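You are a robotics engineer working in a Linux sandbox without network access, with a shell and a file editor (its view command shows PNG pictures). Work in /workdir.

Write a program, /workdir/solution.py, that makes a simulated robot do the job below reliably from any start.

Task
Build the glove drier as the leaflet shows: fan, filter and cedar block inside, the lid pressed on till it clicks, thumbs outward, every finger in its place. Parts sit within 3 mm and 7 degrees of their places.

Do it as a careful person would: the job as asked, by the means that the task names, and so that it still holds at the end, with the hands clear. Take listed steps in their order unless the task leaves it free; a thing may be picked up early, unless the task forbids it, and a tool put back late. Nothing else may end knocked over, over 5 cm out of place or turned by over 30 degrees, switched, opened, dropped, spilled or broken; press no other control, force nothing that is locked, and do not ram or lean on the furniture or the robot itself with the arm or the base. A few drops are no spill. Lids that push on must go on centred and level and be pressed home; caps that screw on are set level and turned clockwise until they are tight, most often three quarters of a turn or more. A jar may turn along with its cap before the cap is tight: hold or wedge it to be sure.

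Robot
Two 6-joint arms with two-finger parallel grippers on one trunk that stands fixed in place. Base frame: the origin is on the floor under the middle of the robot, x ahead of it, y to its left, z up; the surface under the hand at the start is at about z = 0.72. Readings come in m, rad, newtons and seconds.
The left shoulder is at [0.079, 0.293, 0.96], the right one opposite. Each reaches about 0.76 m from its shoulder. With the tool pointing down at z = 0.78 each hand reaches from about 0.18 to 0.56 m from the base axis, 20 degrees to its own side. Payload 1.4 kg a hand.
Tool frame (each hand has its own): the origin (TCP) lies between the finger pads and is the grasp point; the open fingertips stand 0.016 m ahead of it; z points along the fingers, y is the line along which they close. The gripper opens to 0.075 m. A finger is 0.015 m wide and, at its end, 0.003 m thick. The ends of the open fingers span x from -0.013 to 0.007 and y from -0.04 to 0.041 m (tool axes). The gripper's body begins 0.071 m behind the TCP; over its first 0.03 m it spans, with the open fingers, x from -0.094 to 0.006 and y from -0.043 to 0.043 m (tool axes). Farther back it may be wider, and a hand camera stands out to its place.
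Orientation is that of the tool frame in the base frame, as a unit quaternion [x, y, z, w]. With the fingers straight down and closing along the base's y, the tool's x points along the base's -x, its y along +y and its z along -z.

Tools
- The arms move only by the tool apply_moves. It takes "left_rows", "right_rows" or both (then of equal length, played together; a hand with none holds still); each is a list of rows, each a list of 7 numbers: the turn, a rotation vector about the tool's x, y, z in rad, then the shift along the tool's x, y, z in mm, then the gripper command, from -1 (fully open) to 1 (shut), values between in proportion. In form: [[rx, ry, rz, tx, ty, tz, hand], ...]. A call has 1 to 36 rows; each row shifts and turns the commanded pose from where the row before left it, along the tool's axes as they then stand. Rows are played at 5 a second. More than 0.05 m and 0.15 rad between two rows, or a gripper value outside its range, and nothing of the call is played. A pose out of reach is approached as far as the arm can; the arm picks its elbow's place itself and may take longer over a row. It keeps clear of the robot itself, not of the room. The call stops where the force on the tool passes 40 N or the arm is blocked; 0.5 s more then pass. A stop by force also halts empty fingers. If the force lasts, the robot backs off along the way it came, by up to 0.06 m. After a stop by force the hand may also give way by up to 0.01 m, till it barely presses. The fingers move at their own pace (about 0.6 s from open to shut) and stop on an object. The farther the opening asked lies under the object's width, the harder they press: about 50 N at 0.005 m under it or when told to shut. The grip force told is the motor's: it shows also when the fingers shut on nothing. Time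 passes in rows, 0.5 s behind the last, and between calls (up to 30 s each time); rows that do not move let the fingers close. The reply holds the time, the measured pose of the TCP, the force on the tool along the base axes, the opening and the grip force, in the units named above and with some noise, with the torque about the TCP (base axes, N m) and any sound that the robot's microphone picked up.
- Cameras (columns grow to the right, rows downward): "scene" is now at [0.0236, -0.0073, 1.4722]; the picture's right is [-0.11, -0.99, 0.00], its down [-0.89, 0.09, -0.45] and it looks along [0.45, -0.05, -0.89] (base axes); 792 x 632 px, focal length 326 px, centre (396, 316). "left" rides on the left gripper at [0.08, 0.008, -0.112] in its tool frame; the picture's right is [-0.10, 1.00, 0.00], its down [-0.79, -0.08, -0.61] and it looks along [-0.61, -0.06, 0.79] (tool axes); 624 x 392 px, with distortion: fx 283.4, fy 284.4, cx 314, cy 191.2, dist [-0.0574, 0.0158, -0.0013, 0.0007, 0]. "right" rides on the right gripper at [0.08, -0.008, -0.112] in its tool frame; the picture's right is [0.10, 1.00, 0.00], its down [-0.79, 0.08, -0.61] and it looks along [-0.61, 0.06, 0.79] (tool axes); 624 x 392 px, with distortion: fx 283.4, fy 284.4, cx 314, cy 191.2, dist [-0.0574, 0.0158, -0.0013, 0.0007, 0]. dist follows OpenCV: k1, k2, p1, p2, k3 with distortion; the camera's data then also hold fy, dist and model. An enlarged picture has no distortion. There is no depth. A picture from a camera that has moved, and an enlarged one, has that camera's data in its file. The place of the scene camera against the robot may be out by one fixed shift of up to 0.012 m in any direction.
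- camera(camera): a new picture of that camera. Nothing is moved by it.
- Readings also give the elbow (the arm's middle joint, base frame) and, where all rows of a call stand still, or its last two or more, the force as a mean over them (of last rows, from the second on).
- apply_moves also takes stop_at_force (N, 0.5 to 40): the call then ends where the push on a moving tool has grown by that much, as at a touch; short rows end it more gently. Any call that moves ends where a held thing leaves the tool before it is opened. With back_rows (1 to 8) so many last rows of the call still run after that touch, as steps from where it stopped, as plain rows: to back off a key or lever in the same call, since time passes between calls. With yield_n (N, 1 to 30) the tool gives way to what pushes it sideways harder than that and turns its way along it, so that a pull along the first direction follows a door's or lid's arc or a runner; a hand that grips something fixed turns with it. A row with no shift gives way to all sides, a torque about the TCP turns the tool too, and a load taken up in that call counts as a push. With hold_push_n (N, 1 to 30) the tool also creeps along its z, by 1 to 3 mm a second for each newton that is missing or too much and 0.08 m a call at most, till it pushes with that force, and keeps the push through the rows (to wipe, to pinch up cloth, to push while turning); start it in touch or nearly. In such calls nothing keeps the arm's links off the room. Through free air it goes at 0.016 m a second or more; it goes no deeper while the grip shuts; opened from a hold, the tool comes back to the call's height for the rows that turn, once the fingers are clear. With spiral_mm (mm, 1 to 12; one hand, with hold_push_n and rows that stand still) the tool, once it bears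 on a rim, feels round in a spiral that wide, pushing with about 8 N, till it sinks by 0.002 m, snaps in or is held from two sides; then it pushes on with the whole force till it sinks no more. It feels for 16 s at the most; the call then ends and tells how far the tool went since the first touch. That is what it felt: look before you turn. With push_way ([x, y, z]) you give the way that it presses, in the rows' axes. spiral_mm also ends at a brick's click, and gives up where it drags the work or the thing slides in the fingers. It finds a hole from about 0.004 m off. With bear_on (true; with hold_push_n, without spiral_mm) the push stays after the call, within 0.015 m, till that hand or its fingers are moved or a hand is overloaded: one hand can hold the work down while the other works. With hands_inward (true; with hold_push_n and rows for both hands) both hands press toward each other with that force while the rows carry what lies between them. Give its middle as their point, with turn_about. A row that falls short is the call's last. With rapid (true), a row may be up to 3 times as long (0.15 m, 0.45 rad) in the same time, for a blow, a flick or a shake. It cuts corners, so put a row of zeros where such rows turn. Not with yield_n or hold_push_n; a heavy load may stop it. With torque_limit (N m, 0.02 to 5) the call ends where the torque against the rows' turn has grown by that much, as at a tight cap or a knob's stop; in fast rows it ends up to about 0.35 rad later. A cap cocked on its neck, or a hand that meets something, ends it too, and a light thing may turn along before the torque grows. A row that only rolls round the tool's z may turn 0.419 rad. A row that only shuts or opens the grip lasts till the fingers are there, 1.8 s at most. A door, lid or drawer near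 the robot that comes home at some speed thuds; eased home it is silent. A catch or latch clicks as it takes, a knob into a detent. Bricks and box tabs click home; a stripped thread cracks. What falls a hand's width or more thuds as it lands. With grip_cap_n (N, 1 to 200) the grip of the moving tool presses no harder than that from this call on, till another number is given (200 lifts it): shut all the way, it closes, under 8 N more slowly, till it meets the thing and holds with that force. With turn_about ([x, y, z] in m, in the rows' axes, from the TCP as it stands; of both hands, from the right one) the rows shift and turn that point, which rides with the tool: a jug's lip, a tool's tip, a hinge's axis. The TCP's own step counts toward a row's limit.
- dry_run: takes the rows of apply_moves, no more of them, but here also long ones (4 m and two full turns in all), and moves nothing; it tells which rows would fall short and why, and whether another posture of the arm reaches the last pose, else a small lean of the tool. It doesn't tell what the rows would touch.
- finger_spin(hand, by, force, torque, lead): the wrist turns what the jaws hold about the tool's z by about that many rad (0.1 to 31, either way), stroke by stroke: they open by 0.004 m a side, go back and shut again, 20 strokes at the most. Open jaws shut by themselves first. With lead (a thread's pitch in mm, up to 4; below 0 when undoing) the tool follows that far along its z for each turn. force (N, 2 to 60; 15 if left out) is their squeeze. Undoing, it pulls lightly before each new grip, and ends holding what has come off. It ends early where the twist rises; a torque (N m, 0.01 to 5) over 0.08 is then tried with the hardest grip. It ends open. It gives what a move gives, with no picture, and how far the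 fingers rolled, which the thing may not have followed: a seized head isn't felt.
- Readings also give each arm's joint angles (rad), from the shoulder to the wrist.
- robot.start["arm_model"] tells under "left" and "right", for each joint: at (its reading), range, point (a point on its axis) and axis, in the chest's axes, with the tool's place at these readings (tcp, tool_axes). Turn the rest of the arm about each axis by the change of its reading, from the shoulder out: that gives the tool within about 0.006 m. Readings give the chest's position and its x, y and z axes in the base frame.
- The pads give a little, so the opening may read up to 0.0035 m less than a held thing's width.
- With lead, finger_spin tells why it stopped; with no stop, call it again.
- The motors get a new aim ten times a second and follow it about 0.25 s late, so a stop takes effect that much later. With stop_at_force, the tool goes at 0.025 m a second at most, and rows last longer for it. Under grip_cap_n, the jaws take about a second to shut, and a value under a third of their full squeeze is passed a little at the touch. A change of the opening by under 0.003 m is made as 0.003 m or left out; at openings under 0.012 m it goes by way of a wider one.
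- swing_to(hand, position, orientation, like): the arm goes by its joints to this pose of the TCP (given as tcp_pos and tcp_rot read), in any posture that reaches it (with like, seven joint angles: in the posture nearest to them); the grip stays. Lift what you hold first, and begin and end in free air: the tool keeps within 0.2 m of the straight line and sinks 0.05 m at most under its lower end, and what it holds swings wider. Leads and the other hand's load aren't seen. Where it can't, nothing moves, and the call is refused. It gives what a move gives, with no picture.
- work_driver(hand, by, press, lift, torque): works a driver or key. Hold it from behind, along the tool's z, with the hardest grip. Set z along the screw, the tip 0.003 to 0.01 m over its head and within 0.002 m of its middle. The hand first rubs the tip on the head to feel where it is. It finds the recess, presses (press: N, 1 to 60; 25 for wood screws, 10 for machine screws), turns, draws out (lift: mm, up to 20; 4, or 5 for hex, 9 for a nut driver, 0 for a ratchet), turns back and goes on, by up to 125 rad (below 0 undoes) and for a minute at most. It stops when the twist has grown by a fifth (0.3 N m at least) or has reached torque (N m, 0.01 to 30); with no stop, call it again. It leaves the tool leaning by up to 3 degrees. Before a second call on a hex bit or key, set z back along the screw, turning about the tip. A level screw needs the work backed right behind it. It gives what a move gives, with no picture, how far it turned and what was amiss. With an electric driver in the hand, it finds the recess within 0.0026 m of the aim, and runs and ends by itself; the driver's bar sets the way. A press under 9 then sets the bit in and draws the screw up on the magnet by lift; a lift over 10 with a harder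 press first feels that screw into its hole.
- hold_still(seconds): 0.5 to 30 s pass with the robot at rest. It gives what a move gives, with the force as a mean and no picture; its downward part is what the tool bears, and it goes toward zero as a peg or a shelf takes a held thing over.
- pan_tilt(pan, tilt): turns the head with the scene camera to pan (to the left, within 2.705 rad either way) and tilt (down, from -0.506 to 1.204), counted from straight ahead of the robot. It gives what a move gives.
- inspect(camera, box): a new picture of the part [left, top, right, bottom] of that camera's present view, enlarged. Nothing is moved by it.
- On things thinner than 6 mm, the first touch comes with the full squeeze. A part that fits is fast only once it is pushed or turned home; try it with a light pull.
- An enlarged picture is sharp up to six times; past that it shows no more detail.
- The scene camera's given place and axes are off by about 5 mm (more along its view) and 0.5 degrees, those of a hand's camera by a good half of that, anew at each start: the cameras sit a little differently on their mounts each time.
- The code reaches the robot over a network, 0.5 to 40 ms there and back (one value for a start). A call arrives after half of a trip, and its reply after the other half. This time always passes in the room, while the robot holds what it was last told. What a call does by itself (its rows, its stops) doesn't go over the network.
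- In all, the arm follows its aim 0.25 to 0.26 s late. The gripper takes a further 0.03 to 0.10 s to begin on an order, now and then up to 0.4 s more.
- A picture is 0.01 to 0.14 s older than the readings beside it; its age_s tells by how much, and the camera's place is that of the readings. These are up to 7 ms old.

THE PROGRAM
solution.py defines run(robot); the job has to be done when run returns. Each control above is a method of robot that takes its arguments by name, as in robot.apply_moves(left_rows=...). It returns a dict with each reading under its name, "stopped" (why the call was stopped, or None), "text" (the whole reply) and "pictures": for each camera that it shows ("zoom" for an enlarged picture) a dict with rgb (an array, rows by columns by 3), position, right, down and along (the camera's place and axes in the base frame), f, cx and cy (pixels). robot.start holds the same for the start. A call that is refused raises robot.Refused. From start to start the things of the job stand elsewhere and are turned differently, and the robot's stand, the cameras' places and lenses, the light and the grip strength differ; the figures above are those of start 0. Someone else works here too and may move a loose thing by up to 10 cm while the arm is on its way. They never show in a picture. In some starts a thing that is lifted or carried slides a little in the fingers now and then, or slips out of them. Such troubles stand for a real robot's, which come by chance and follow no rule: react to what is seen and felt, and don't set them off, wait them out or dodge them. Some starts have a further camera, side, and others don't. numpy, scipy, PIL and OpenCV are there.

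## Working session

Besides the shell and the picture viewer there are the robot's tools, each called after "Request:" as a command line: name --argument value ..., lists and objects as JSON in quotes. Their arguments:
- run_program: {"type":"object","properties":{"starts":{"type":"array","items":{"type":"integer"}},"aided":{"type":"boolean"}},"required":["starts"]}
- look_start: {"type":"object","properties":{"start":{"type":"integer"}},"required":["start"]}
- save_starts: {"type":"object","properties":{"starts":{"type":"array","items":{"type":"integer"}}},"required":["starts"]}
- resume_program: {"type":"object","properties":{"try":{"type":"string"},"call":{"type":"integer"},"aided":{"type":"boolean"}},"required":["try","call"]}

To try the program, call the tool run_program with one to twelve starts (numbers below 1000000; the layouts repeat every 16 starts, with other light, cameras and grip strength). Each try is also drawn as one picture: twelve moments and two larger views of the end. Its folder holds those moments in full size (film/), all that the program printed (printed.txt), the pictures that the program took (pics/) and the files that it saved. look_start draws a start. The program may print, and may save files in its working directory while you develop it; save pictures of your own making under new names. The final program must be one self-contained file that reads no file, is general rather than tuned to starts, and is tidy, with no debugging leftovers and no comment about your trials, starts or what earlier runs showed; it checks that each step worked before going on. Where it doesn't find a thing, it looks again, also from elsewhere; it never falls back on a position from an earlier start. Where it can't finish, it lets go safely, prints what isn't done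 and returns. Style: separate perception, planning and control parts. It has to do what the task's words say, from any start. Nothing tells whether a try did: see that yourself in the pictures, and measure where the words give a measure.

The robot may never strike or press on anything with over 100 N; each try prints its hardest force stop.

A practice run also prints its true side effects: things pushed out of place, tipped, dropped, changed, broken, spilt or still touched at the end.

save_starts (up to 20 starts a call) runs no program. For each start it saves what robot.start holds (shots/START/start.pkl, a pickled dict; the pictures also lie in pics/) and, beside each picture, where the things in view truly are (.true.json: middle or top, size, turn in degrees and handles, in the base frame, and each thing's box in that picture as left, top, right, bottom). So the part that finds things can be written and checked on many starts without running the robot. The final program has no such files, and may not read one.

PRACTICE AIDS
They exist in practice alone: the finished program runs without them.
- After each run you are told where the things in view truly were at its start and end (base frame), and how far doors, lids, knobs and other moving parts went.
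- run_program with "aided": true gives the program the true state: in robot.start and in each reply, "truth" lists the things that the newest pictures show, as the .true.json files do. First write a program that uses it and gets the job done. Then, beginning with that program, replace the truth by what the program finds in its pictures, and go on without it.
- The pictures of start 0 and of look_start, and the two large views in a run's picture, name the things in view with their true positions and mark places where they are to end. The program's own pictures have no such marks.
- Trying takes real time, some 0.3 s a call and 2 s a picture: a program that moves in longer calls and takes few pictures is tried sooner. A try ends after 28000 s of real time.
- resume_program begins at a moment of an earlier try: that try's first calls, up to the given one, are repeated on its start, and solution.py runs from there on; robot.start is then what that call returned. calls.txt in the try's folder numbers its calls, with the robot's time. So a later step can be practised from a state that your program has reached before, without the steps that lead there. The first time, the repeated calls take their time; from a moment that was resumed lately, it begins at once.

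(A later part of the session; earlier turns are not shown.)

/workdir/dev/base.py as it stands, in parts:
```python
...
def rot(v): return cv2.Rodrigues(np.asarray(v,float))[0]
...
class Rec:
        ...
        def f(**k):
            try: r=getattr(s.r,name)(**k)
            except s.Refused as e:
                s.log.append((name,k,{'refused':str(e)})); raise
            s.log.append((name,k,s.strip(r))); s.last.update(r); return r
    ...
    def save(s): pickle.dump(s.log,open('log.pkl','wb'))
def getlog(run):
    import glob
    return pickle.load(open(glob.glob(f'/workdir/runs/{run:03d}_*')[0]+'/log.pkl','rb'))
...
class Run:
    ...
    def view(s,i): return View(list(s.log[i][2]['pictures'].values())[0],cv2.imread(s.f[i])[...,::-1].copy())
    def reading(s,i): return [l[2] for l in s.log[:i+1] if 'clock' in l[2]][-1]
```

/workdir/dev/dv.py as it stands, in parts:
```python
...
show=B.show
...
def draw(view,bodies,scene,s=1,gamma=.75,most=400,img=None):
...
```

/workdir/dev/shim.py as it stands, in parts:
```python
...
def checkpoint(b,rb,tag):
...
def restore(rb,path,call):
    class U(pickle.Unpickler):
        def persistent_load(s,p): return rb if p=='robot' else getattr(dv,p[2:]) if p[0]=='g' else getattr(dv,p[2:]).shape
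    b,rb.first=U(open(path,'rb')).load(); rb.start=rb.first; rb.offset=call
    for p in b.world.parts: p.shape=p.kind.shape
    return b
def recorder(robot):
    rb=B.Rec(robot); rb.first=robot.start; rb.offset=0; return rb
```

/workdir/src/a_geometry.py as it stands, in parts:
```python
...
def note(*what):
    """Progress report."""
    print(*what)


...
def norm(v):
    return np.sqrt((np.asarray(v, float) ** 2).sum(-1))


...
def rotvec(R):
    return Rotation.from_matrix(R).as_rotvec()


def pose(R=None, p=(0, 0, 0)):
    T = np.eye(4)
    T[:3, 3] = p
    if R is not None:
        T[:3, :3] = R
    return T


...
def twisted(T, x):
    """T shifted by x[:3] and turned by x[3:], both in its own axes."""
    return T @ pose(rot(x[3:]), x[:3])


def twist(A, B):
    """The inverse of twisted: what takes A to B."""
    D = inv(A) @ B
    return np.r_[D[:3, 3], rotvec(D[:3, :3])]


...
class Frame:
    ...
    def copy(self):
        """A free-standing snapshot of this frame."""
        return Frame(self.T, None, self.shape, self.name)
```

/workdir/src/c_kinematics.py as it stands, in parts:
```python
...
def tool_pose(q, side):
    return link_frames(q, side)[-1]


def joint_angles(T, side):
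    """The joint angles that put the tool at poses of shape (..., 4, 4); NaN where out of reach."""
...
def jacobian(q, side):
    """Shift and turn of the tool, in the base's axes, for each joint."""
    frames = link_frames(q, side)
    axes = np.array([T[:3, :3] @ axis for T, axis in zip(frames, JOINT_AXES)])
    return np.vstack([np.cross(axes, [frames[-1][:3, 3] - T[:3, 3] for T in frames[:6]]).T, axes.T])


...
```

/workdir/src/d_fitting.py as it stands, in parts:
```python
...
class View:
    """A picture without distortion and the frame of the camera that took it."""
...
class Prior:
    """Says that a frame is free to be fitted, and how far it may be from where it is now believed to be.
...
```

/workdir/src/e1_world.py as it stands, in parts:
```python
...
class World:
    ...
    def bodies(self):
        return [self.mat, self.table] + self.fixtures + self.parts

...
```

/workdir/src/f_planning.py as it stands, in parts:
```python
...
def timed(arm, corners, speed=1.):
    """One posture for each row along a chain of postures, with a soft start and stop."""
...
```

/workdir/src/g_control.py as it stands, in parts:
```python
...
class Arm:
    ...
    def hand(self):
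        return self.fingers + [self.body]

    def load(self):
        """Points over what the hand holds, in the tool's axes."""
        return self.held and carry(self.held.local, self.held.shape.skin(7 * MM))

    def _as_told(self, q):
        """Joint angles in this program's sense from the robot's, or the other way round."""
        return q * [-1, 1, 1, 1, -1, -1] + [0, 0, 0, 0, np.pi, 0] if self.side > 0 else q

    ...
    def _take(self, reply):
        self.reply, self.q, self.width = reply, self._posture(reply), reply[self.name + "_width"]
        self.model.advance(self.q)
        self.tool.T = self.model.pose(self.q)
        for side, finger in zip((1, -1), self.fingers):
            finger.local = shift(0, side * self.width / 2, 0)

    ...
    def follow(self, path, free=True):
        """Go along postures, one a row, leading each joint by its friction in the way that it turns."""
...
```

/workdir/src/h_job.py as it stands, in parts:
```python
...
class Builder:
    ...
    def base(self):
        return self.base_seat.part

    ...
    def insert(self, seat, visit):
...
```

```bash
cd /workdir/dev && cat > /tmp/f.py <<'E'
import sys; sys.path.insert(0,'/workdir/dev')
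from dv import *
L=pickle.load(open('/workdir/runs/012_start0/fr.pkl','rb'))
G=B.getlog(12); rows=[g for g in G if g[0]=='apply_moves' and 'left_rows' in g[1]]
A=[];Q=[]
for tag,out in L[:10]:
    for o in out: A.append(o[0]); Q.append(o[1])
A=np.array(A);Q=np.array(Q); C=tool_pose(A,1)
dq=np.diff(Q,axis=0,prepend=Q[:1]); ev=np.flatnonzero(abs(dq[:,2])>.0035)
e3=(Q[:,2]+np.sign(dq[:,2])*.011-A[:,2])
print(len(ev),(e3[ev]*1000).round())
def test(name,f):
    c=joint_angles(np.array([f(T) for T in C]),1); p=(c-A)[:,2]
    return np.corrcoef(p[ev],e3[ev])[0,1],name,p[ev].std()*1000
R=[]
rq=lambda v,s:np.round(v/s)*s
for s in (.001,.002,.0025,.004,.005,1/256,1/255,1/127,1/128,.008,.01,.5*DEG,.6*DEG,DEG,.02):
    R.append(test(f'quat{s}',lambda T:pose(Rotation.from_quat(rq(Rotation.from_matrix(T[:3,:3]).as_quat(),s)).as_matrix(),T[:3,3])))
    R.append(test(f'rotvec{s}',lambda T:pose(rot(rq(rotvec(T[:3,:3]),s)),T[:3,3])))
    R.append(test(f'euler{s}',lambda T:pose(Rotation.from_euler('xyz',rq(Rotation.from_matrix(T[:3,:3]).as_euler('xyz'),s)).as_matrix(),T[:3,3])))
    R.append(test(f'mat{s}',lambda T:pose(Rotation.from_matrix(rq(T[:3,:3],s)).as_matrix(),T[:3,3])))
for s in (.0005,.001,.002,.0025,.003): R.append(test(f'pos{s}',lambda T:pose(T[:3,:3],rq(T[:3,3],s))))
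for r in sorted(R,key=lambda r:-r[0] if r[0]==r[0] else 0)[:6]: print(r)
# dead band on orientation
for th in (.005,.008,.009,.01,.011,.012,.015,.02):
    Rh=C[0][:3,:3]; P=[]
    for T in C:
        if norm(rotvec(Rh.T@T[:3,:3]))>th: Rh=T[:3,:3]
        P.append(pose(Rh,T[:3,3]))
    p=(joint_angles(np.array(P),1)-A)[:,2]; print(th,np.corrcoef(p[ev],e3[ev])[0,1].round(2),end='; ')
print(); print('vs j2 lead',np.corrcoef((A-Q)[ev,1],e3[ev])[0,1])
print(np.c_[ev,(np.diff(A,axis=0,prepend=A[:1])[ev]*1000).round()[:,:5],(e3[ev]*1000).round(),((A-Q)[ev,1]*1000).round()].astype(int).T)
E
python /tmp/f.py
```

```text
39 [ 17.  15.  18.   4.   7. -18. -17. -16. -14. -15. -25.  29.  -0.  26.  -6.  34.  -7.  23.  -8.  17. -17.  29.  -6.  24. -23.  21.  29.  33.   1.  -8.  18. -14. -30.
  14. -20.  11. -18. -17. -25.]
(np.float64(0.3603367426026524), 'quat0.004', np.float64(9.289862611244514))
(np.float64(0.34696023122296604), 'quat0.00392156862745098', np.float64(9.212163624556496))
(np.float64(0.27731235097869744), 'rotvec0.002', np.float64(2.256348320011609))
(np.float64(0.26751754354442187), 'mat0.02', np.float64(13.746259461058948))
(np.float64(0.26637582528962533), 'rotvec0.010471975511965976', np.float64(12.68520693601372))
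(np.float64(0.2656883112486166), 'rotvec0.017453292519943295', np.float64(23.825884008702193))
0.005 0.32; 0.008 0.29; 0.009 0.31; 0.01 0.21; 0.011 0.18; 0.012 0.24; 0.015 0.32; 0.02 0.28; 
vs j2 lead 0.13850150194188912
[[ 19  31  34  41  43  48  51  53  58  63  69  71  73  75  77  88  91  95  99 102 105 113 115 117 118 121 133 134 135 140 142 146 152 167 176 180 188 223 246]
 [ -1  -1   0   0   0   0   0   0   0   0   0   0   0  -2   0   0   0   0   0   0   0   0   0   0   0   0   0   0   0   0   0   0   0   0   0   0   0  -2  -2]
 [ 14  14   0   0   0   0   0   0   0   0   0   0   0   4   4   4  -4  -4  -4  -4  -4  -4  -4  -4  -4   0   0   0   0   0   0   0   0   0   0   0   0   0   0]
 [  5   5   3   3   3  -3  -3  -3  -3  -3  -3  -3  -3  13   0   0   0   0   0   0   0   0   0   0   0   0   0   0   0   0   0   0   0   0   0   0   0   0   0]
 [  0  -1   0   0   0   0   0   0   0   0   0   0   0  -2   0   0   0   0   0   0   0   0   0   0   0   2   2   2  -2  -2  -2  -2  -2   0   0   0   0   0   0]
 [  0   0   0   0   0   0   0   0   0   0   0   0   0   0   0   0   0   0   0   0   0   0   0   0   0   0   0   0   0   0   0   0   0   2   2  -2  -2   0   0]
 [ 17  15  18   4   7 -18 -17 -16 -14 -15 -25  29   0  26  -6  34  -7  23  -8  17 -17  29  -6  24 -23  21  29  33   1  -8  18 -14 -30  14 -20  11 -18 -17 -25]
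 [ 15  -1   0  -1  -1  -1  -2  -2  -1  -1  -1  -1   0   4  12  26  19   4 -12 -23 -33 -22 -28 -24 -28  -1  -1  -2  -1  -1  -1  -1  -2   0   0   0  -1  -1  -1]]
```

```bash
cd /workdir/dev && cat > /tmp/f.py <<'E'
import sys; sys.path.insert(0,'/workdir/dev')
from dv import *
L=pickle.load(open('/workdir/runs/012_start0/fr.pkl','rb'))
K=np.array([78,78,82,11,11,11.])
for tag,out in L[5:10]:
    A=np.array([o[0] for o in out]); Q=np.array([o[1] for o in out]); W=np.array([np.r_[o[2],o[3]] for o in out])
    J=jacobian(Q[0],1); r=np.array([np.cos(-.3),np.sin(-.3),0]); t=np.array([-r[1],r[0],0])
    print(tag)
    print(' l2',''.join(f'{v:4.0f}' for v in (A-Q)[:32,1]*1000))
    print(' l3',''.join(f'{v:4.0f}' for v in (A-Q)[:32,2]*1000))
    print(' Fr',''.join(f'{v:4.0f}' for v in W[:32,:3]@r*10))
    print(' Fz',''.join(f'{v:4.0f}' for v in W[:32,2]*10))
    print(' Ft',''.join(f'{v:4.0f}' for v in W[:32,:3]@t*10))
    print(' Mt',''.join(f'{v:4.0f}' for v in W[:32,3:]@t*100))
E
python /tmp/f.py
```

```text
step3
 l2   -1  -1  -1  -0  -0  -1  -1  -1  -1  -1  -1  -1  -1  -1  -1  -1  -1  -1  -1  -1  -2  -2  -2  -1  -1  -1  -1  -1  -1  -1  -1  -1
 l3   -4  -3   0  -7  -4  -1   2   5   8  11   7  10   4   7  10  10   4   7   6   3   6   4   5   1  -2  -6  -8   3   1   0  -3  -7
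 Fr   43 -28   4   7   5   5   0  21 -25 -21  -8  -3  32 -41 -10  28 -17 -39  20 -17 -35 -30 -15 -43  33  -8 -26 -13 -43  -7  40 -10
 Fz    9  -6  -2  -8  -2  -2  -1   5  -4  -7  -2  -4  12 -11   3   7  -5 -19   6   0 -22 -15  -7 -12  11  -7  -7  -1 -17  -3  14 -10
 Ft   -0   6  -8  -4  -0   7   2  -9   1  -6  -5   4   1   4  -6   0   2  -5   5   5  12   6   1   0  -3   4  -4  -1  -3   2  -1   1
 Mt    3  -1   4   4  -2   1  -2   4   1  -6  -3   0   2  -6   2   2  -1  -0   1   2  -3  -3  -1  -3  -1   2  -1  -2  -1  -3   3   2
step2
 l2    4   7  12  15  20  23  19  22  26  20  24  22  22  26  29  33  19  15  11   7   4  -0  -5  -8 -12 -16 -20 -23 -27 -29 -33 -37
 l3  -15 -14  -5  -4  -5  -5  -6  -5  -8  -7  -7  -7  -7 -23 -21 -22  -4  -4  -1  -1 -12 -12 -11 -11  -3  -2  -2  -6  -6  -6   6   9
 Fr  -18  -3 -44 -23 -28   5 -62 -21  10 -60 -17 -58 -14 -17 -32 -60 -61 -55  16 -29  24 -27 -17  -2 -26  11 -18  65  13  56 -11   5
 Fz   -5  -7 -15  11   3   3 -14   5  16 -18   5  -8   8   5  -6 -10 -16 -16   0 -10  13 -13  -9  -5 -13 -12  -6   1  -4   9 -23 -13
 Ft    5   0   0  -3   2   4   2   3   8  -1   6   5  -5  -1  -2  -1   6   5   1  -5  -1   5   3   2   3   6  -2  -2   2  -7  -0  -7
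 Mt   -0   1  -3  -0   1   3  -1  -0   2  -2  -2  -1  -2  -0   1  -1  -8  -4   1  -1   4  -3  -3  -0  -6  -2  -4   3   2   6  -8  -1
step4
 l2   -1  -1  -1  -1  -1  -2  -1  -1  -2  -2  -1  -1  -1  -1  -1  -2  -1  -1  -1  -0  -1  -1  -2  -1  -1  -1  -1  -1  -1  -1  -1  -2
 l3    1   1 -10 -10 -10  -7  -7  -7  -7  -7  -7  -7  -9  -7 -18 -22 -12 -11 -10 -10  -9  -3  -1  -7  -7  -7  -7   3   4   3   3   3
 Fr   13  20   4 -15  23 -43  -3  23 -30 -30  26  33 -15  31  44   3 -35 -35 -48  -3  -5 -30 -49  30  26 -30 -28 -46  38  35 -10 -47
 Fz    5   9  -4   2   6 -25  -2  10 -16 -11  11  30  -8  17  14  -9  -6 -21 -27 -14  -6 -22 -24  16  13  -5  -7 -19  20  13  -8 -17
 Ft   -6  -2   3   1   3  -7  15  -2   4   3   4   1  -7  -2  -1   5  -3  -6   3   4  -3  -1  -3  -2  -8  10   2 -10  -6   0  -7   3
 Mt   -3   0   3   1   0  -2  -2  -2  -3  -5  -1   3  -5   0  -1   1  -2  -7  -5  -0  -2  -2  -6   6   5   1   2   0   5   5   2   2
step5
 l2    0   0   0   0   0   0   0   0  -0  -0   0   0   0  -0  -0  -0  -0  -0   0  -0   0   0  -0  -0  -0  -1  -0  -1  -1  -0  -0  -0
 l3    2   2   1   2  -3  -3  -3  -4  -2  -2   1   1   0   9  10  10  10   0  -1  -1  -2  -2   0   1   1   7   7   8   8   9   9   8
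 Fr   25  26  -2  20  39  34  -2 -43 -31 -15 -19  -4 -25 -49  -9 -11  -9  29   4 -12 -11  -6 -45 -50 -32 -45 -40 -46 -31  35  24  22
 Fz   20   8  -4  16  22  10  -1 -18 -14 -11   1   1  -7 -28   1   1   6  13  11   0  -9   4 -28 -15 -16 -19 -23 -13 -15   6  16   6
 Ft   -1  -2   4   5   7  -0   7   4  15  -2   3  -0   8  -1   2   9   5  -0  -4  14  -0   5  -1   1   7  -0   4   2  -1   0   6   0
 Mt    4   1   1   2   5  -1   5  -6   1   3   0   0   1  -4  -3  -1  -1   3  -0  -2  -3   2  -2  -1  -1  -0  -4  -3  -5   2   3   2
step1
 l2    0   0   0  -0   0   0   0   0   0  -0   0   0  -0   0  -1  -0  -1  -1  -1  -1  -1  -1  -1  -1  -1  -1  -1  -1  -1  -1  -1  -1
 l3   -0  -0  -0  -1  -1  -1  -1  -1  -0  -0  -1  -0  -0  -0  -0  -0   6   7   7   7   9  12  12  12   9   9   7   8   8   8   8   8
 Fr   19  26 -18 -26 -12  -6   0   1   8   6   6   6   4 -37 -44 -47 -52  -3 -45  -5 -44 -25 -46 -18  18  32 -29 -23   4   4   7  11
 Fz   12  13  -4   5  -2 -12  -3   7   3   2  14  -1  -4  -4 -26 -12 -25  -2 -19   6 -20  -3 -14 -11  30  18  -9 -13   4  11  10   9
 Ft    1  -2  -1   8  -6   6  -7  -6   2  -8  -6   1  -1  -7   1  -1  -2  -4   9   7  -2   7  -3  -5   3   6  -4   2   8   1   1   9
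 Mt    4   0   0   0   2   0   0  -1   4  -2   0  -3   2  -1  -3  -3  -4  -1  -5  -0  -5  -3  -7   0   4   4  -1  -1   1   0   1   2
```

```bash
cd /workdir/dev && cat > /tmp/f.py <<'E'
import sys; sys.path.insert(0,'/workdir/dev')
from dv import *
L=pickle.load(open('/workdir/runs/012_start0/fr.pkl','rb'))
G=B.getlog(12); calls=[g for g in G if g[0]=='apply_moves' and 'left_rows' in g[1]]
A=np.array([o[0] for t,out in L[:10] for o in out]); Q=np.array([o[1] for t,out in L[:10] for o in out]); F=np.array([o[2] for t,out in L[:10] for o in out])
n=len(A); r=np.array([np.cos(-.3),np.sin(-.3),0.4]); y=F@r
X0=np.c_[(A-Q)[:,1:4],np.ones(n)]; res=y-X0@np.linalg.lstsq(X0,y,rcond=None)[0]; print('res',res.std())
first=[i for i,c in enumerate(calls) if len(c[1]['left_rows'])==1][0]; print(first,[len(c[1]['left_rows']) for c in calls[:4]])
rq=lambda v,s:np.round(v/s)*s if s else v
def sim(qr,qp,mode):
    W=np.eye(4); Aa=np.eye(4); E=[]; car=np.zeros(6)
    for c in calls[:first+n]:
        for row in c[1]['left_rows']:
            x=np.r_[np.array(row[3:6])/1000,row[:3]]; W=twisted(W,x)
            if mode==0: d=twist(Aa,W)
            else: d=x+car
            dd=np.r_[rq(d[:3],qp),rq(d[3:],qr)]; car=d-dd; Aa=twisted(Aa,dd)
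        E.append(twist(W,Aa) if mode==0 else -car)
    E=np.array(E[first:]); Xx=np.c_[X0,E[:,[0,2,4]]]
    return (y-Xx@np.linalg.lstsq(Xx,y,rcond=None)[0]).std()
R=[(sim(qr,qp,m),qr,qp,m) for qr in (0,.001,.002,.005,.01,.25*DEG,.5*DEG,DEG) for qp in (0,.0005,.001,.002) for m in (0,1)]
print(sorted(R)[:5])
for k in range(5): print(''.join(f'{v:4.0f}' for v in res[31+44*k:31+44*k+44]*10))
E
python /tmp/f.py
```

```text
res 3.021597047707651
1 [11, 1, 1, 1]
[(np.float64(2.9551580143455856), 0.005, 0.001, 1), (np.float64(2.958390268717843), 0.004363323129985824, 0.001, 1), (np.float64(2.9629320694907304), 0.002, 0.001, 1), (np.float64(2.965185301703083), 0.004363323129985824, 0.001, 0), (np.float64(2.966446660397549), 0.002, 0.0005, 1)]
  53 -24  10   9  11  11   7  31 -19 -15  -1   4  45 -38  -0  39 -13 -39  30 -10 -38 -30 -11 -41  44  -6 -24  -7 -43  -2  52  -8 -38 -58 -20 -58  45 -21 -22 -35  35  28 -38 -18
 -10   8 -29   7   4  41 -38  15  54 -37  21 -28  22  20   5 -21 -37 -36  37 -17  40 -27 -20  -8 -39  -6 -36  45 -14  32 -51 -35  35 -17  19  -3 -40  24  54 -22 -28  42 -12 -33
  22  30   7  -9  31 -47   2  33 -30 -29  37  52 -12  44  54   2 -32 -38 -53  -3  -3 -33 -54  42  37 -28 -26 -48  52  47  -8 -49  -3  11  43  10  36  26 -14  -8  36  33  -0 -48
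  41  37   4  35  55  45   5 -43 -29 -12 -10   4 -20 -51   0  -2   3  42  16  -4  -8   3 -48 -48 -31 -45 -41 -42 -29  47  40  33  37  39  48 -14 -45  20  15  30  29  17  20   6
  31  39 -12 -17  -5  -3   7  12  17  14  20  14  10 -30 -48 -44 -54   4 -44   5 -44 -17 -43 -14  38  47 -25 -20  13  16  19  22  19  21  -1  17   3   8 -11 -45   1 -13  42  23
```

```bash
cd /workdir && cat > solution.py <<'E'
import sys; sys.path.insert(0,'/workdir/dev')
from shim import *
def run(robot):
    rb=recorder(robot); b=Builder(rb); arm=b.arms[0]; b.arms[1].follow(timed(b.arms[1],[b.arms[1].q,b.arms[1].rest]))
    L=[]
    def swing(a):
        T=tool_pose(a,1); arm.aim=a
        arm._take(rb.swing_to(hand='left',position=T[:3,3].tolist(),orientation=Rotation.from_matrix(T[:3,:3]).as_quat().tolist(),like=np.insert(arm._as_told(a),2,0).tolist()))
    def series(tag,aims):
        out=[]; t=time.time()
        for a in aims:
            swing(a); out.append((arm.aim.copy(),arm.q.copy(),arm.reply['left_wrist_force'],arm.reply['left_moment'],arm.reply['clock']))
        L.append((tag,out)); dv.note(tag,(time.time()-t)/len(aims))
    for q0 in ([-.3,.9,.7,1.2,1.5,0.],):
        q0=np.array(q0); arm.follow(timed(arm,[arm.q,q0])); E=np.eye(6)
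        for j,st in ((4,.002),(2,.003),(1,.004),(3,.002),(0,.002)):
            q=arm.q; series(f'step{j+1}',[q+E[j]*st*k for k in list(range(1,15))+list(range(13,-11,-1))])
        dv.note(arm.reply['text'])
    pickle.dump(L,open('fr.pkl','wb')); rb.save()
E
cat > /tmp/f.py <<'E'
import sys; sys.path.insert(0,'/workdir/dev')
from dv import *
L=pickle.load(open(glob.glob('/workdir/runs/%s_*/fr.pkl'%sys.argv[1])[0],'rb'))
for tag,out in L:
    A=np.array([o[0] for o in out]); Q=np.array([o[1] for o in out]); F=np.array([o[2] for o in out])
    for j in range(6):
        d=(Q[:,j]-Q[0,j])*1000
        if np.ptp(d)>2.5 or tag==f'step{j+1}': print(f'{tag:7s} q{j+1}',''.join(f'{v:3.0f}' for v in d))
    print(f'{tag:7s} Fx',''.join(f'{v:3.0f}' for v in F[:,0]*5),'dt',np.diff([o[4] for o in out]).mean().round(2))
E
```

```text
(no output)
```

Request:
run_program --starts '[0]'

```text
start 0: the program ran to its end; ended at 147 s after 192 calls; force stops 0; side effects: none; picture: runs/013_start0/film.png
truly, at the start (base frame, m): glove drier base middle [0.47, 0.0, 0.752], turned -90.0 degrees; fan wheel middle [0.417, 0.377, 0.741], turned 118.0 degrees; air filter middle [0.407, -0.45, 0.743], turned -176.0 degrees; cedar block middle [0.262, -0.438, 0.741], turned -174.0 degrees; wrist tube middle [0.248, 0.256, 0.758], turned 47.0 degrees; drier palm middle [0.303, 0.202, 0.768], turned 180.0 degrees; little finger tube middle [0.615, 0.081, 0.745], turned -97.0 degrees; medium finger tube middle [0.33, 0.286, 0.761], turned 118.0 degrees; long finger tube middle [0.525, 0.195, 0.766], turned -90.0 degrees; medium finger tube middle [0.589, -0.013, 0.752], turned 60.0 degrees; thumb tube middle [0.302, 0.339, 0.753], turned 152.0 degrees; wrist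 tube middle [0.254, -0.376, 0.758], turned 45.0 degrees; drier palm middle [0.392, -0.288, 0.768], turned 68.0 degrees; little finger tube middle [0.422, -0.165, 0.754], turned 26.0 degrees; medium finger tube middle [0.575, 0.128, 0.761], turned -97.0 degrees; long finger tube middle [0.525, -0.395, 0.766], turned -90.0 degrees
truly, at the end (base frame, m): glove drier base middle [0.47, 0.0, 0.752], turned -90.0 degrees; fan wheel middle [0.417, 0.377, 0.741], turned 118.0 degrees; air filter middle [0.407, -0.45, 0.743], turned -176.0 degrees; cedar block middle [0.262, -0.438, 0.741], turned -174.0 degrees; wrist tube middle [0.248, 0.256, 0.758], turned 47.0 degrees; drier palm middle [0.303, 0.202, 0.768], turned 180.0 degrees; little finger tube middle [0.615, 0.081, 0.745], turned -97.0 degrees; medium finger tube middle [0.33, 0.286, 0.761], turned 118.0 degrees; long finger tube middle [0.525, 0.195, 0.766], turned -90.0 degrees; medium finger tube middle [0.589, -0.013, 0.752], turned 60.0 degrees; thumb tube middle [0.302, 0.339, 0.753], turned 152.0 degrees; wrist tube middle [0.254, -0.376, 0.758], turned 45.0 degrees; drier palm middle [0.392, -0.288, 0.768], turned 68.0 degrees; little finger tube middle [0.422, -0.165, 0.754], turned 26.0 degrees; medium finger tube middle [0.575, 0.128, 0.761], turned -97.0 degrees; long finger tube middle [0.525, -0.395, 0.766], turned -90.0 degrees
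```

```bash
cd /workdir && python /tmp/f.py 013; head -8 runs/013_start0/log.txt | cut -c1-200
```

```text
step5   q1   0 -1 -1  0  0  0  0 -1 -2 -0 -0 -0 -2 -1 -1 -1 -0  0 -0 -1 -1  0  1  1 -1  0  0  0  1 -1 -1 -0 -0 -0  1  1  1  0
step5   q3   0  0  0  0  0  2  3  4  4  4  4  4  5  5  5  5  5  5  4  5  5  5  4  4  4  2  0  0  0  0  0  0  0  1  0  0  0  0
step5   q5   0  0  0  2  2  2  2  2  2 12 12 12 12 12 12 12 12 12 12 10 10 12 12 12 10 10 10 10 10  3  3  3 -3 -5 -5 -5 -5 -9
step5   Fx   5 -3 -4 14 14 10 17  9  0 13  8  2  2  2  6  2  8  6  4  1 -2-14-15-12-16-22-18-24-14  4  1  2 -5  0  2  0  3 -6 dt 0.75
step3   q3   0 10  9 19 20 20 20 30 30 30 39 39 39 47 48 42 39 39 32 32 27 27 25  2  2  0  0  2 -1 -1 -1-19-19-19-19-22-22-25
step3   q4   0 -1  0 -1 -0 -0 -0 -1 -0 -1 -1 -0 -0 -1 -1 -2 -0 -1 -0 -0 -0 -0  0  3  3  4  4  3  3  3  3  3  3  3  3  3  2  4
step3   Fx   4-20  7 15 14 -0 -2  5 -3  0 14  4 -5 14-19-21  1-19 -5 -6 -4-24-16-20-18 10  6-24  1-20-22 -1-13-23-22  6-18-18 dt 0.75
step2   q1   0  0  0  0  0  1  0  0 -1 -0 -0 -1 -0 -0  0  0 -0 -0 -0 -0 -0 -0 -0 -1  0  1  1  2  1  1  0  0  1  1  1  0  0  1
step2   q2   0  0  1  0  1  1 10 19 19 19 21 30 32 32 33 37 36 37 37 36 36 36 35 35 35 35 35 34 34 18 17 18 17  1  1  0 -0-11
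step2   q3   0  5  3  5  5  5 -5-12-12 15  3  1  0  5  4 -6 -4 -4 -5 -5 -1 -1 -0 -0 -1 -1-13-12-12  1  2-11-13  2  2  2  2  2
step2   q4   0 -1 -1 -2 -1 -2 -0  5  5 -2 -1 -3 -1 -2 -2  1 -0  1  1  1  1  1  1  1  0  0  4  3  3  3  3  5  5  3  4  4  4  4
step2   Fx  15-24  6  0-33 -9-24 -6  8 -2 -0-30  2  2-32 10  6-10 14-10 21  4-14 -6 14 -6  8 10 14 24  5 -2 12 30  6  5 14  6 dt 0.75
step4   q3   0  1  1 14  8  8 11 14 15 15 15  3 -4 11  5  3-15 -9 -6 -6 -4 -4 -4 -4 -4 -5 -2 -2 -4 -4 10 10 10 10 -9 -4 -4 -3
step4   q4   0 -0  0 -0  0  1  1  1  2  2  2 16 19 18 22 22 28 28 27 27 23 22 22 22 22 13 10 10 10 10 -2 -2 -2 -2 -2 -7 -7 -8
step4   Fx   4 15 14 14 -1 -4 20 -9 -9 -8 13-20  8 -6-19-15-18  3 13  5 16 -5 -0-12-10 13  9 -2-20-22 18  4-10-14-10 -2  1-16 dt 0.75
step1   q1   0  0  2  2  3  4  7  8 10 11 15 17 17 20 19 19 19 18 16 16 15 14 14 14 11 10  7  5  2  1 -1 -3 -5 -6 -9-11-13-14
step1   Fx   1  1  6 -4 -6 -6 -8 -6 -4 -8 -5-13-10-10  5  0  4  0 -2 -4 -7-10 10  8  6  8 10  4  3  6  4  3  8  6 -2  7  2  1 dt 0.75
step5 0.45161374619132594
step3 0.46033223051773875
step2 0.4626428892737941
step4 0.4643677222101312
step1 0.4749215527584678
clock: 146.9
left_tcp_pos: [0.558, 0.1515, 0.9443]
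left_tcp_rot: [0.146, 0.97, 0.008, 0.192]
```

```bash
cd /workdir/dev && cat > /tmp/f.py <<'E'
import sys; sys.path.insert(0,'/workdir/dev')
from dv import *
# lead at instants where a joint has just slid: look for periodicity in the command (joint space)
D=[]
for run in ('012','013'):
    for tag,out in pickle.load(open(glob.glob('/workdir/runs/%s_*/fr.pkl'%run)[0],'rb')):
        A=np.array([o[0] for o in out]); Q=np.array([o[1] for o in out]); M=np.array([o[3] for o in out])
        if tag in('step5','step4'):
            j=int(tag[-1])-1; J=jacobian(Q[0],1); 
            print(run,tag,'c ',' '.join(f'{v:4.0f}' for v in A[:38,j]*1000))
            print(run,tag,'q ',' '.join(f'{v:4.0f}' for v in Q[:38,j]*1000))
            print(run,tag,'M ',' '.join(f'{v:4.0f}' for v in -M[:38]@J[3:,j]/11*1000))
E
python /tmp/f.py
```

```text
012 step4 c  1189 1191 1193 1195 1197 1199 1201 1203 1205 1207 1209 1211 1213 1215 1217 1219 1217 1215 1213 1211 1209 1207 1205 1203 1201 1199 1197 1195 1193 1191 1189 1187 1185 1183 1181 1179 1177 1175
012 step4 q  1188 1188 1188 1188 1188 1189 1189 1189 1194 1196 1196 1196 1201 1202 1203 1202 1205 1206 1206 1206 1207 1205 1205 1203 1203 1203 1203 1203 1200 1199 1199 1199 1199 1200 1198 1197 1191 1190
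012 step4 M     3   -0   -3   -1   -0    2    2    1    3    4    1   -3    4    0    1   -1    1    6    5    0    2    2    6   -5   -5   -1   -2   -0   -4   -4   -2   -2   -3   -6   -6   -3   -5   -2
012 step5 c  1505 1507 1509 1511 1513 1515 1517 1519 1521 1523 1525 1527 1529 1531 1533 1535 1533 1531 1529 1527 1525 1523 1521 1519 1517 1515 1513 1511 1509 1507 1505 1503 1501 1499 1497 1495 1493 1491
012 step5 q  1503 1503 1503 1505 1505 1505 1505 1514 1514 1514 1514 1514 1514 1525 1526 1526 1526 1525 1525 1525 1525 1525 1524 1524 1523 1523 1523 1522 1522 1513 1512 1511 1511 1511 1512 1501 1501 1501
012 step5 M    -2   -2   -3    4    3   -0    1   -1    1    3   -2    0    5    4    6    3    1   -3    3   -1    0    2   -1   -2   -2    2   -1   -1   -2   -5    0   -5   -4    1   -2   -5   -5   -2
012 step4 c  1095 1097 1099 1101 1103 1105 1107 1109 1111 1113 1115 1117 1119 1121 1123 1125 1123 1121 1119 1117 1115 1113 1111 1109 1107 1105 1103 1101 1099 1097 1095 1093 1091 1089 1087 1085 1083 1081
012 step4 q  1093 1094 1094 1094 1094 1094 1103 1104 1103 1104 1103 1109 1112 1112 1114 1114 1114 1115 1115 1115 1115 1115 1115 1115 1115 1115 1114 1114 1115 1115 1109 1108 1108 1108 1108 1100 1100 1100
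012 step4 M    -1    2    3    2    0    1    4    4    3    1    2    4    2    4    2    4    1    3    3    3    0   -1    3   -1    2   -3   -4   -5   -3    2   -5   -5   -4   -7   -4   -2   -1   -3
012 step5 c  1507 1509 1511 1513 1515 1517 1519 1521 1523 1525 1527 1529 1531 1533 1535 1537 1535 1533 1531 1529 1527 1525 1523 1521 1519 1517 1515 1513 1511 1509 1507 1505 1503 1501 1499 1497 1495 1493
012 step5 q  1504 1507 1507 1506 1506 1506 1515 1515 1515 1515 1514 1515 1526 1526 1525 1525 1525 1525 1525 1525 1525 1524 1524 1524 1524 1522 1522 1522 1522 1522 1522 1515 1515 1515 1515 1508 1506 1506
012 step5 M    -4    5    4    3    3    3    4    1    1    2    4    3    2    5    3    0   -2    2    8   -0    3    3    3   -2   -1   -1   -3   -2   -4    2   -3    3    0    1   -3   -1   -4   -3
013 step5 c  1505 1507 1509 1511 1513 1515 1517 1519 1521 1523 1525 1527 1529 1531 1529 1527 1525 1523 1521 1519 1517 1515 1513 1511 1509 1507 1505 1503 1501 1499 1497 1495 1493 1491 1489 1487 1485 1483
013 step5 q  1504 1505 1505 1506 1506 1506 1506 1506 1506 1516 1517 1517 1516 1517 1517 1517 1517 1516 1517 1515 1515 1516 1516 1516 1515 1514 1514 1514 1515 1508 1508 1508 1501 1500 1499 1499 1499 1496
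013 step5 M     1   -2   -2    3    2    1    0    3    2    0    6   -0    0    2    4    5    3    0    4   -1   -1    0    0   -1   -2   -3   -0   -7    0   -4   -5   -1   -2   -4    0    1   -1   -2
013 step4 c  1196 1198 1200 1202 1204 1206 1208 1210 1212 1214 1216 1218 1220 1222 1220 1218 1216 1214 1212 1210 1208 1206 1204 1202 1200 1198 1196 1194 1192 1190 1188 1186 1184 1182 1180 1178 1176 1174
013 step4 q  1194 1194 1194 1194 1195 1195 1195 1195 1197 1197 1197 1210 1213 1213 1216 1216 1223 1222 1221 1221 1218 1217 1217 1217 1216 1207 1205 1205 1205 1205 1192 1192 1192 1192 1192 1187 1187 1186
013 step4 M    -2   -4   -3   -4    2   -2   -1    3    5    5    1    5    1   -0    1    1    3   -2   -6   -4   -2    1   -3   -4   -3   -4   -2   -3    1    2   -7   -3   -2   -3    1   -8   -1   -3
```

```bash
cd /workdir
cat > dev/t8.py <<'E'
import sys; sys.path.insert(0,'/workdir/dev')
from shim import *
R=B.Run(11)
class Rb: pass
rb=Rb(); b=restore(rb,R.d+'/ck_0.pkl',40); arm=b.arms[1]; w=b.world; cedar=[p for p in w.parts if p.kind is CEDAR][0]
ids=[i for i in R.ids if R.log[i][1].get('camera')=='right' and R.reading(i)['clock']>75]
out=[]
for i,j in zip(ids[::2],ids[1::2]):
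    r=R.reading(i); arm._take(r); t=r['clock']
    vs=[View(R.view(k).img,R.view(k).f,R.view(k).c,arm.eye) for k in (i,j)]
    if cedar.parent is None:
        g=[g for g in CEDAR.grasps if np.allclose(g.T[:3,2],[.38,0,-.92],atol=.02) and g.T[1,1]>.9][0]; cedar.parent=arm.tool; cedar.local=inv(g.T); arm.held=cedar
    scene=w.bodies()+arm.hand()
    S=[(v,[w.mat]+w.parts,scene) for v in vs]
    tool=Prior(arm.tool,.01,.03); fit(S[:1],[tool],(8,6,4,3)); fit(S,[tool,Prior(cedar,.003,.03)],(5,3,2,1.3))
    S=[(v,[b.base,cedar],scene) for v in vs]
    cov=fit(S,[Prior(arm.tool,.01,.03),Prior(cedar,.01,.05)],(3,2,1.3,1.),600)
    D=inv(b.base.T@b.steps[0].local)@cedar.T
    print(round(t),(D[:3,3]*1000).round(1),(rotvec(D[:3,:3])/DEG).round(1),'sd',(np.sqrt(np.diag(cov))[[0,1,2,6,7,8]]*1000).round(2),'local',(inv(cedar.local)[:3,3]*1000).round(1))
    if round(t)==115: show(np.vstack([draw(v,[b.base,cedar],scene,s=2,most=700) for v in vs]))
E
cd /tmp/w && python /workdir/dev/t8.py
```

```text
76 [-7.7 -3.2 10. ] [-1.2  1.9  0.2] sd [0.21 0.17 0.19 0.19 0.12 0.14] local [ 0.6 -0.1 26.3]
83 [ 1.8  1.3 12.3] [-0.  -1.  -0.1] sd [0.11 0.1  0.11 0.21 0.13 0.14] local [ 0.5 -0.1 26.4]
87 [0.3 0.2 7.1] [-0.2 -0.7  0.3] sd [0.12 0.09 0.1  0.2  0.13 0.14] local [ 0.5 -0.1 26.3]
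94 [ 0.7  2.  12. ] [ 0.7 -0.9  0.5] sd [0.12 0.1  0.1  0.21 0.13 0.14] local [ 0.4 -0.1 26.3]
101 [2.1 1.3 6.8] [ 0.5 -1.1  0.3] sd [0.11 0.08 0.09 0.19 0.12 0.13] local [ 0.4 -0.1 26.3]
104 [ 0.3  0.1 13.8] [0.3 3.6 0.1] sd [0.11 0.1  0.11 0.16 0.09 0.12] local [-0.8 -0.1 25.7]
115 [-0.7  0.1  7.4] [-0.4  4.7 -0. ] sd [0.11 0.09 0.1  0.21 0.13 0.13] local [-0.7 -0.  25.5]
117 [-0.1  0.5 12.3] [-0.2  4.5 -0.1] sd [0.1  0.1  0.1  0.17 0.1  0.13] local [-0.8 -0.  25.6]
120 [-1.2 -0.2  7.4] [-0.1  4.7  0.5] sd [0.12 0.09 0.1  0.19 0.13 0.13] local [-0.7 -0.1 25.5]
128 [ 0.2  0.8 14.5] [ 0.2  3.7 -0.1] sd [0.11 0.1  0.1  0.16 0.09 0.12] local [-0.8 -0.1 25.4]
136 [-1.1 -0.3  7.6] [-0.2  3.6  0.2] sd [0.15 0.14 0.13 0.21 0.14 0.13] local [-0.6 -0.1 25.3]
144 [-1.4 -0.5  7.7] [-0.1  3.4  0.1] sd [0.14 0.11 0.11 0.22 0.14 0.13] local [-0.6 -0.1 25.3]
155 [-1.9 -0.6  7.7] [-0.   3.2  0.1] sd [0.13 0.11 0.11 0.22 0.14 0.13] local [-0.5 -0.1 25.3]
163 [-0.3  1.3 11. ] [-0.2  3.7 -0.4] sd [0.12 0.1  0.11 0.18 0.1  0.13] local [-0.8 -0.1 25.3]
169 [-1.2 -1.   7.8] [-0.6  3.8  0.1] sd [0.12 0.1  0.11 0.2  0.14 0.13] local [-0.5 -0.1 25.2]
171 [ 1.6  1.3 11. ] [-0.2  3.1 -0.6] sd [0.13 0.11 0.12 0.19 0.11 0.13] local [-0.8 -0.1 25.3]
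178 [-2.3 -1.6  7.8] [-0.3  3.6 -0.1] sd [0.14 0.12 0.12 0.22 0.16 0.14] local [-0.4 -0.1 25.1]
```

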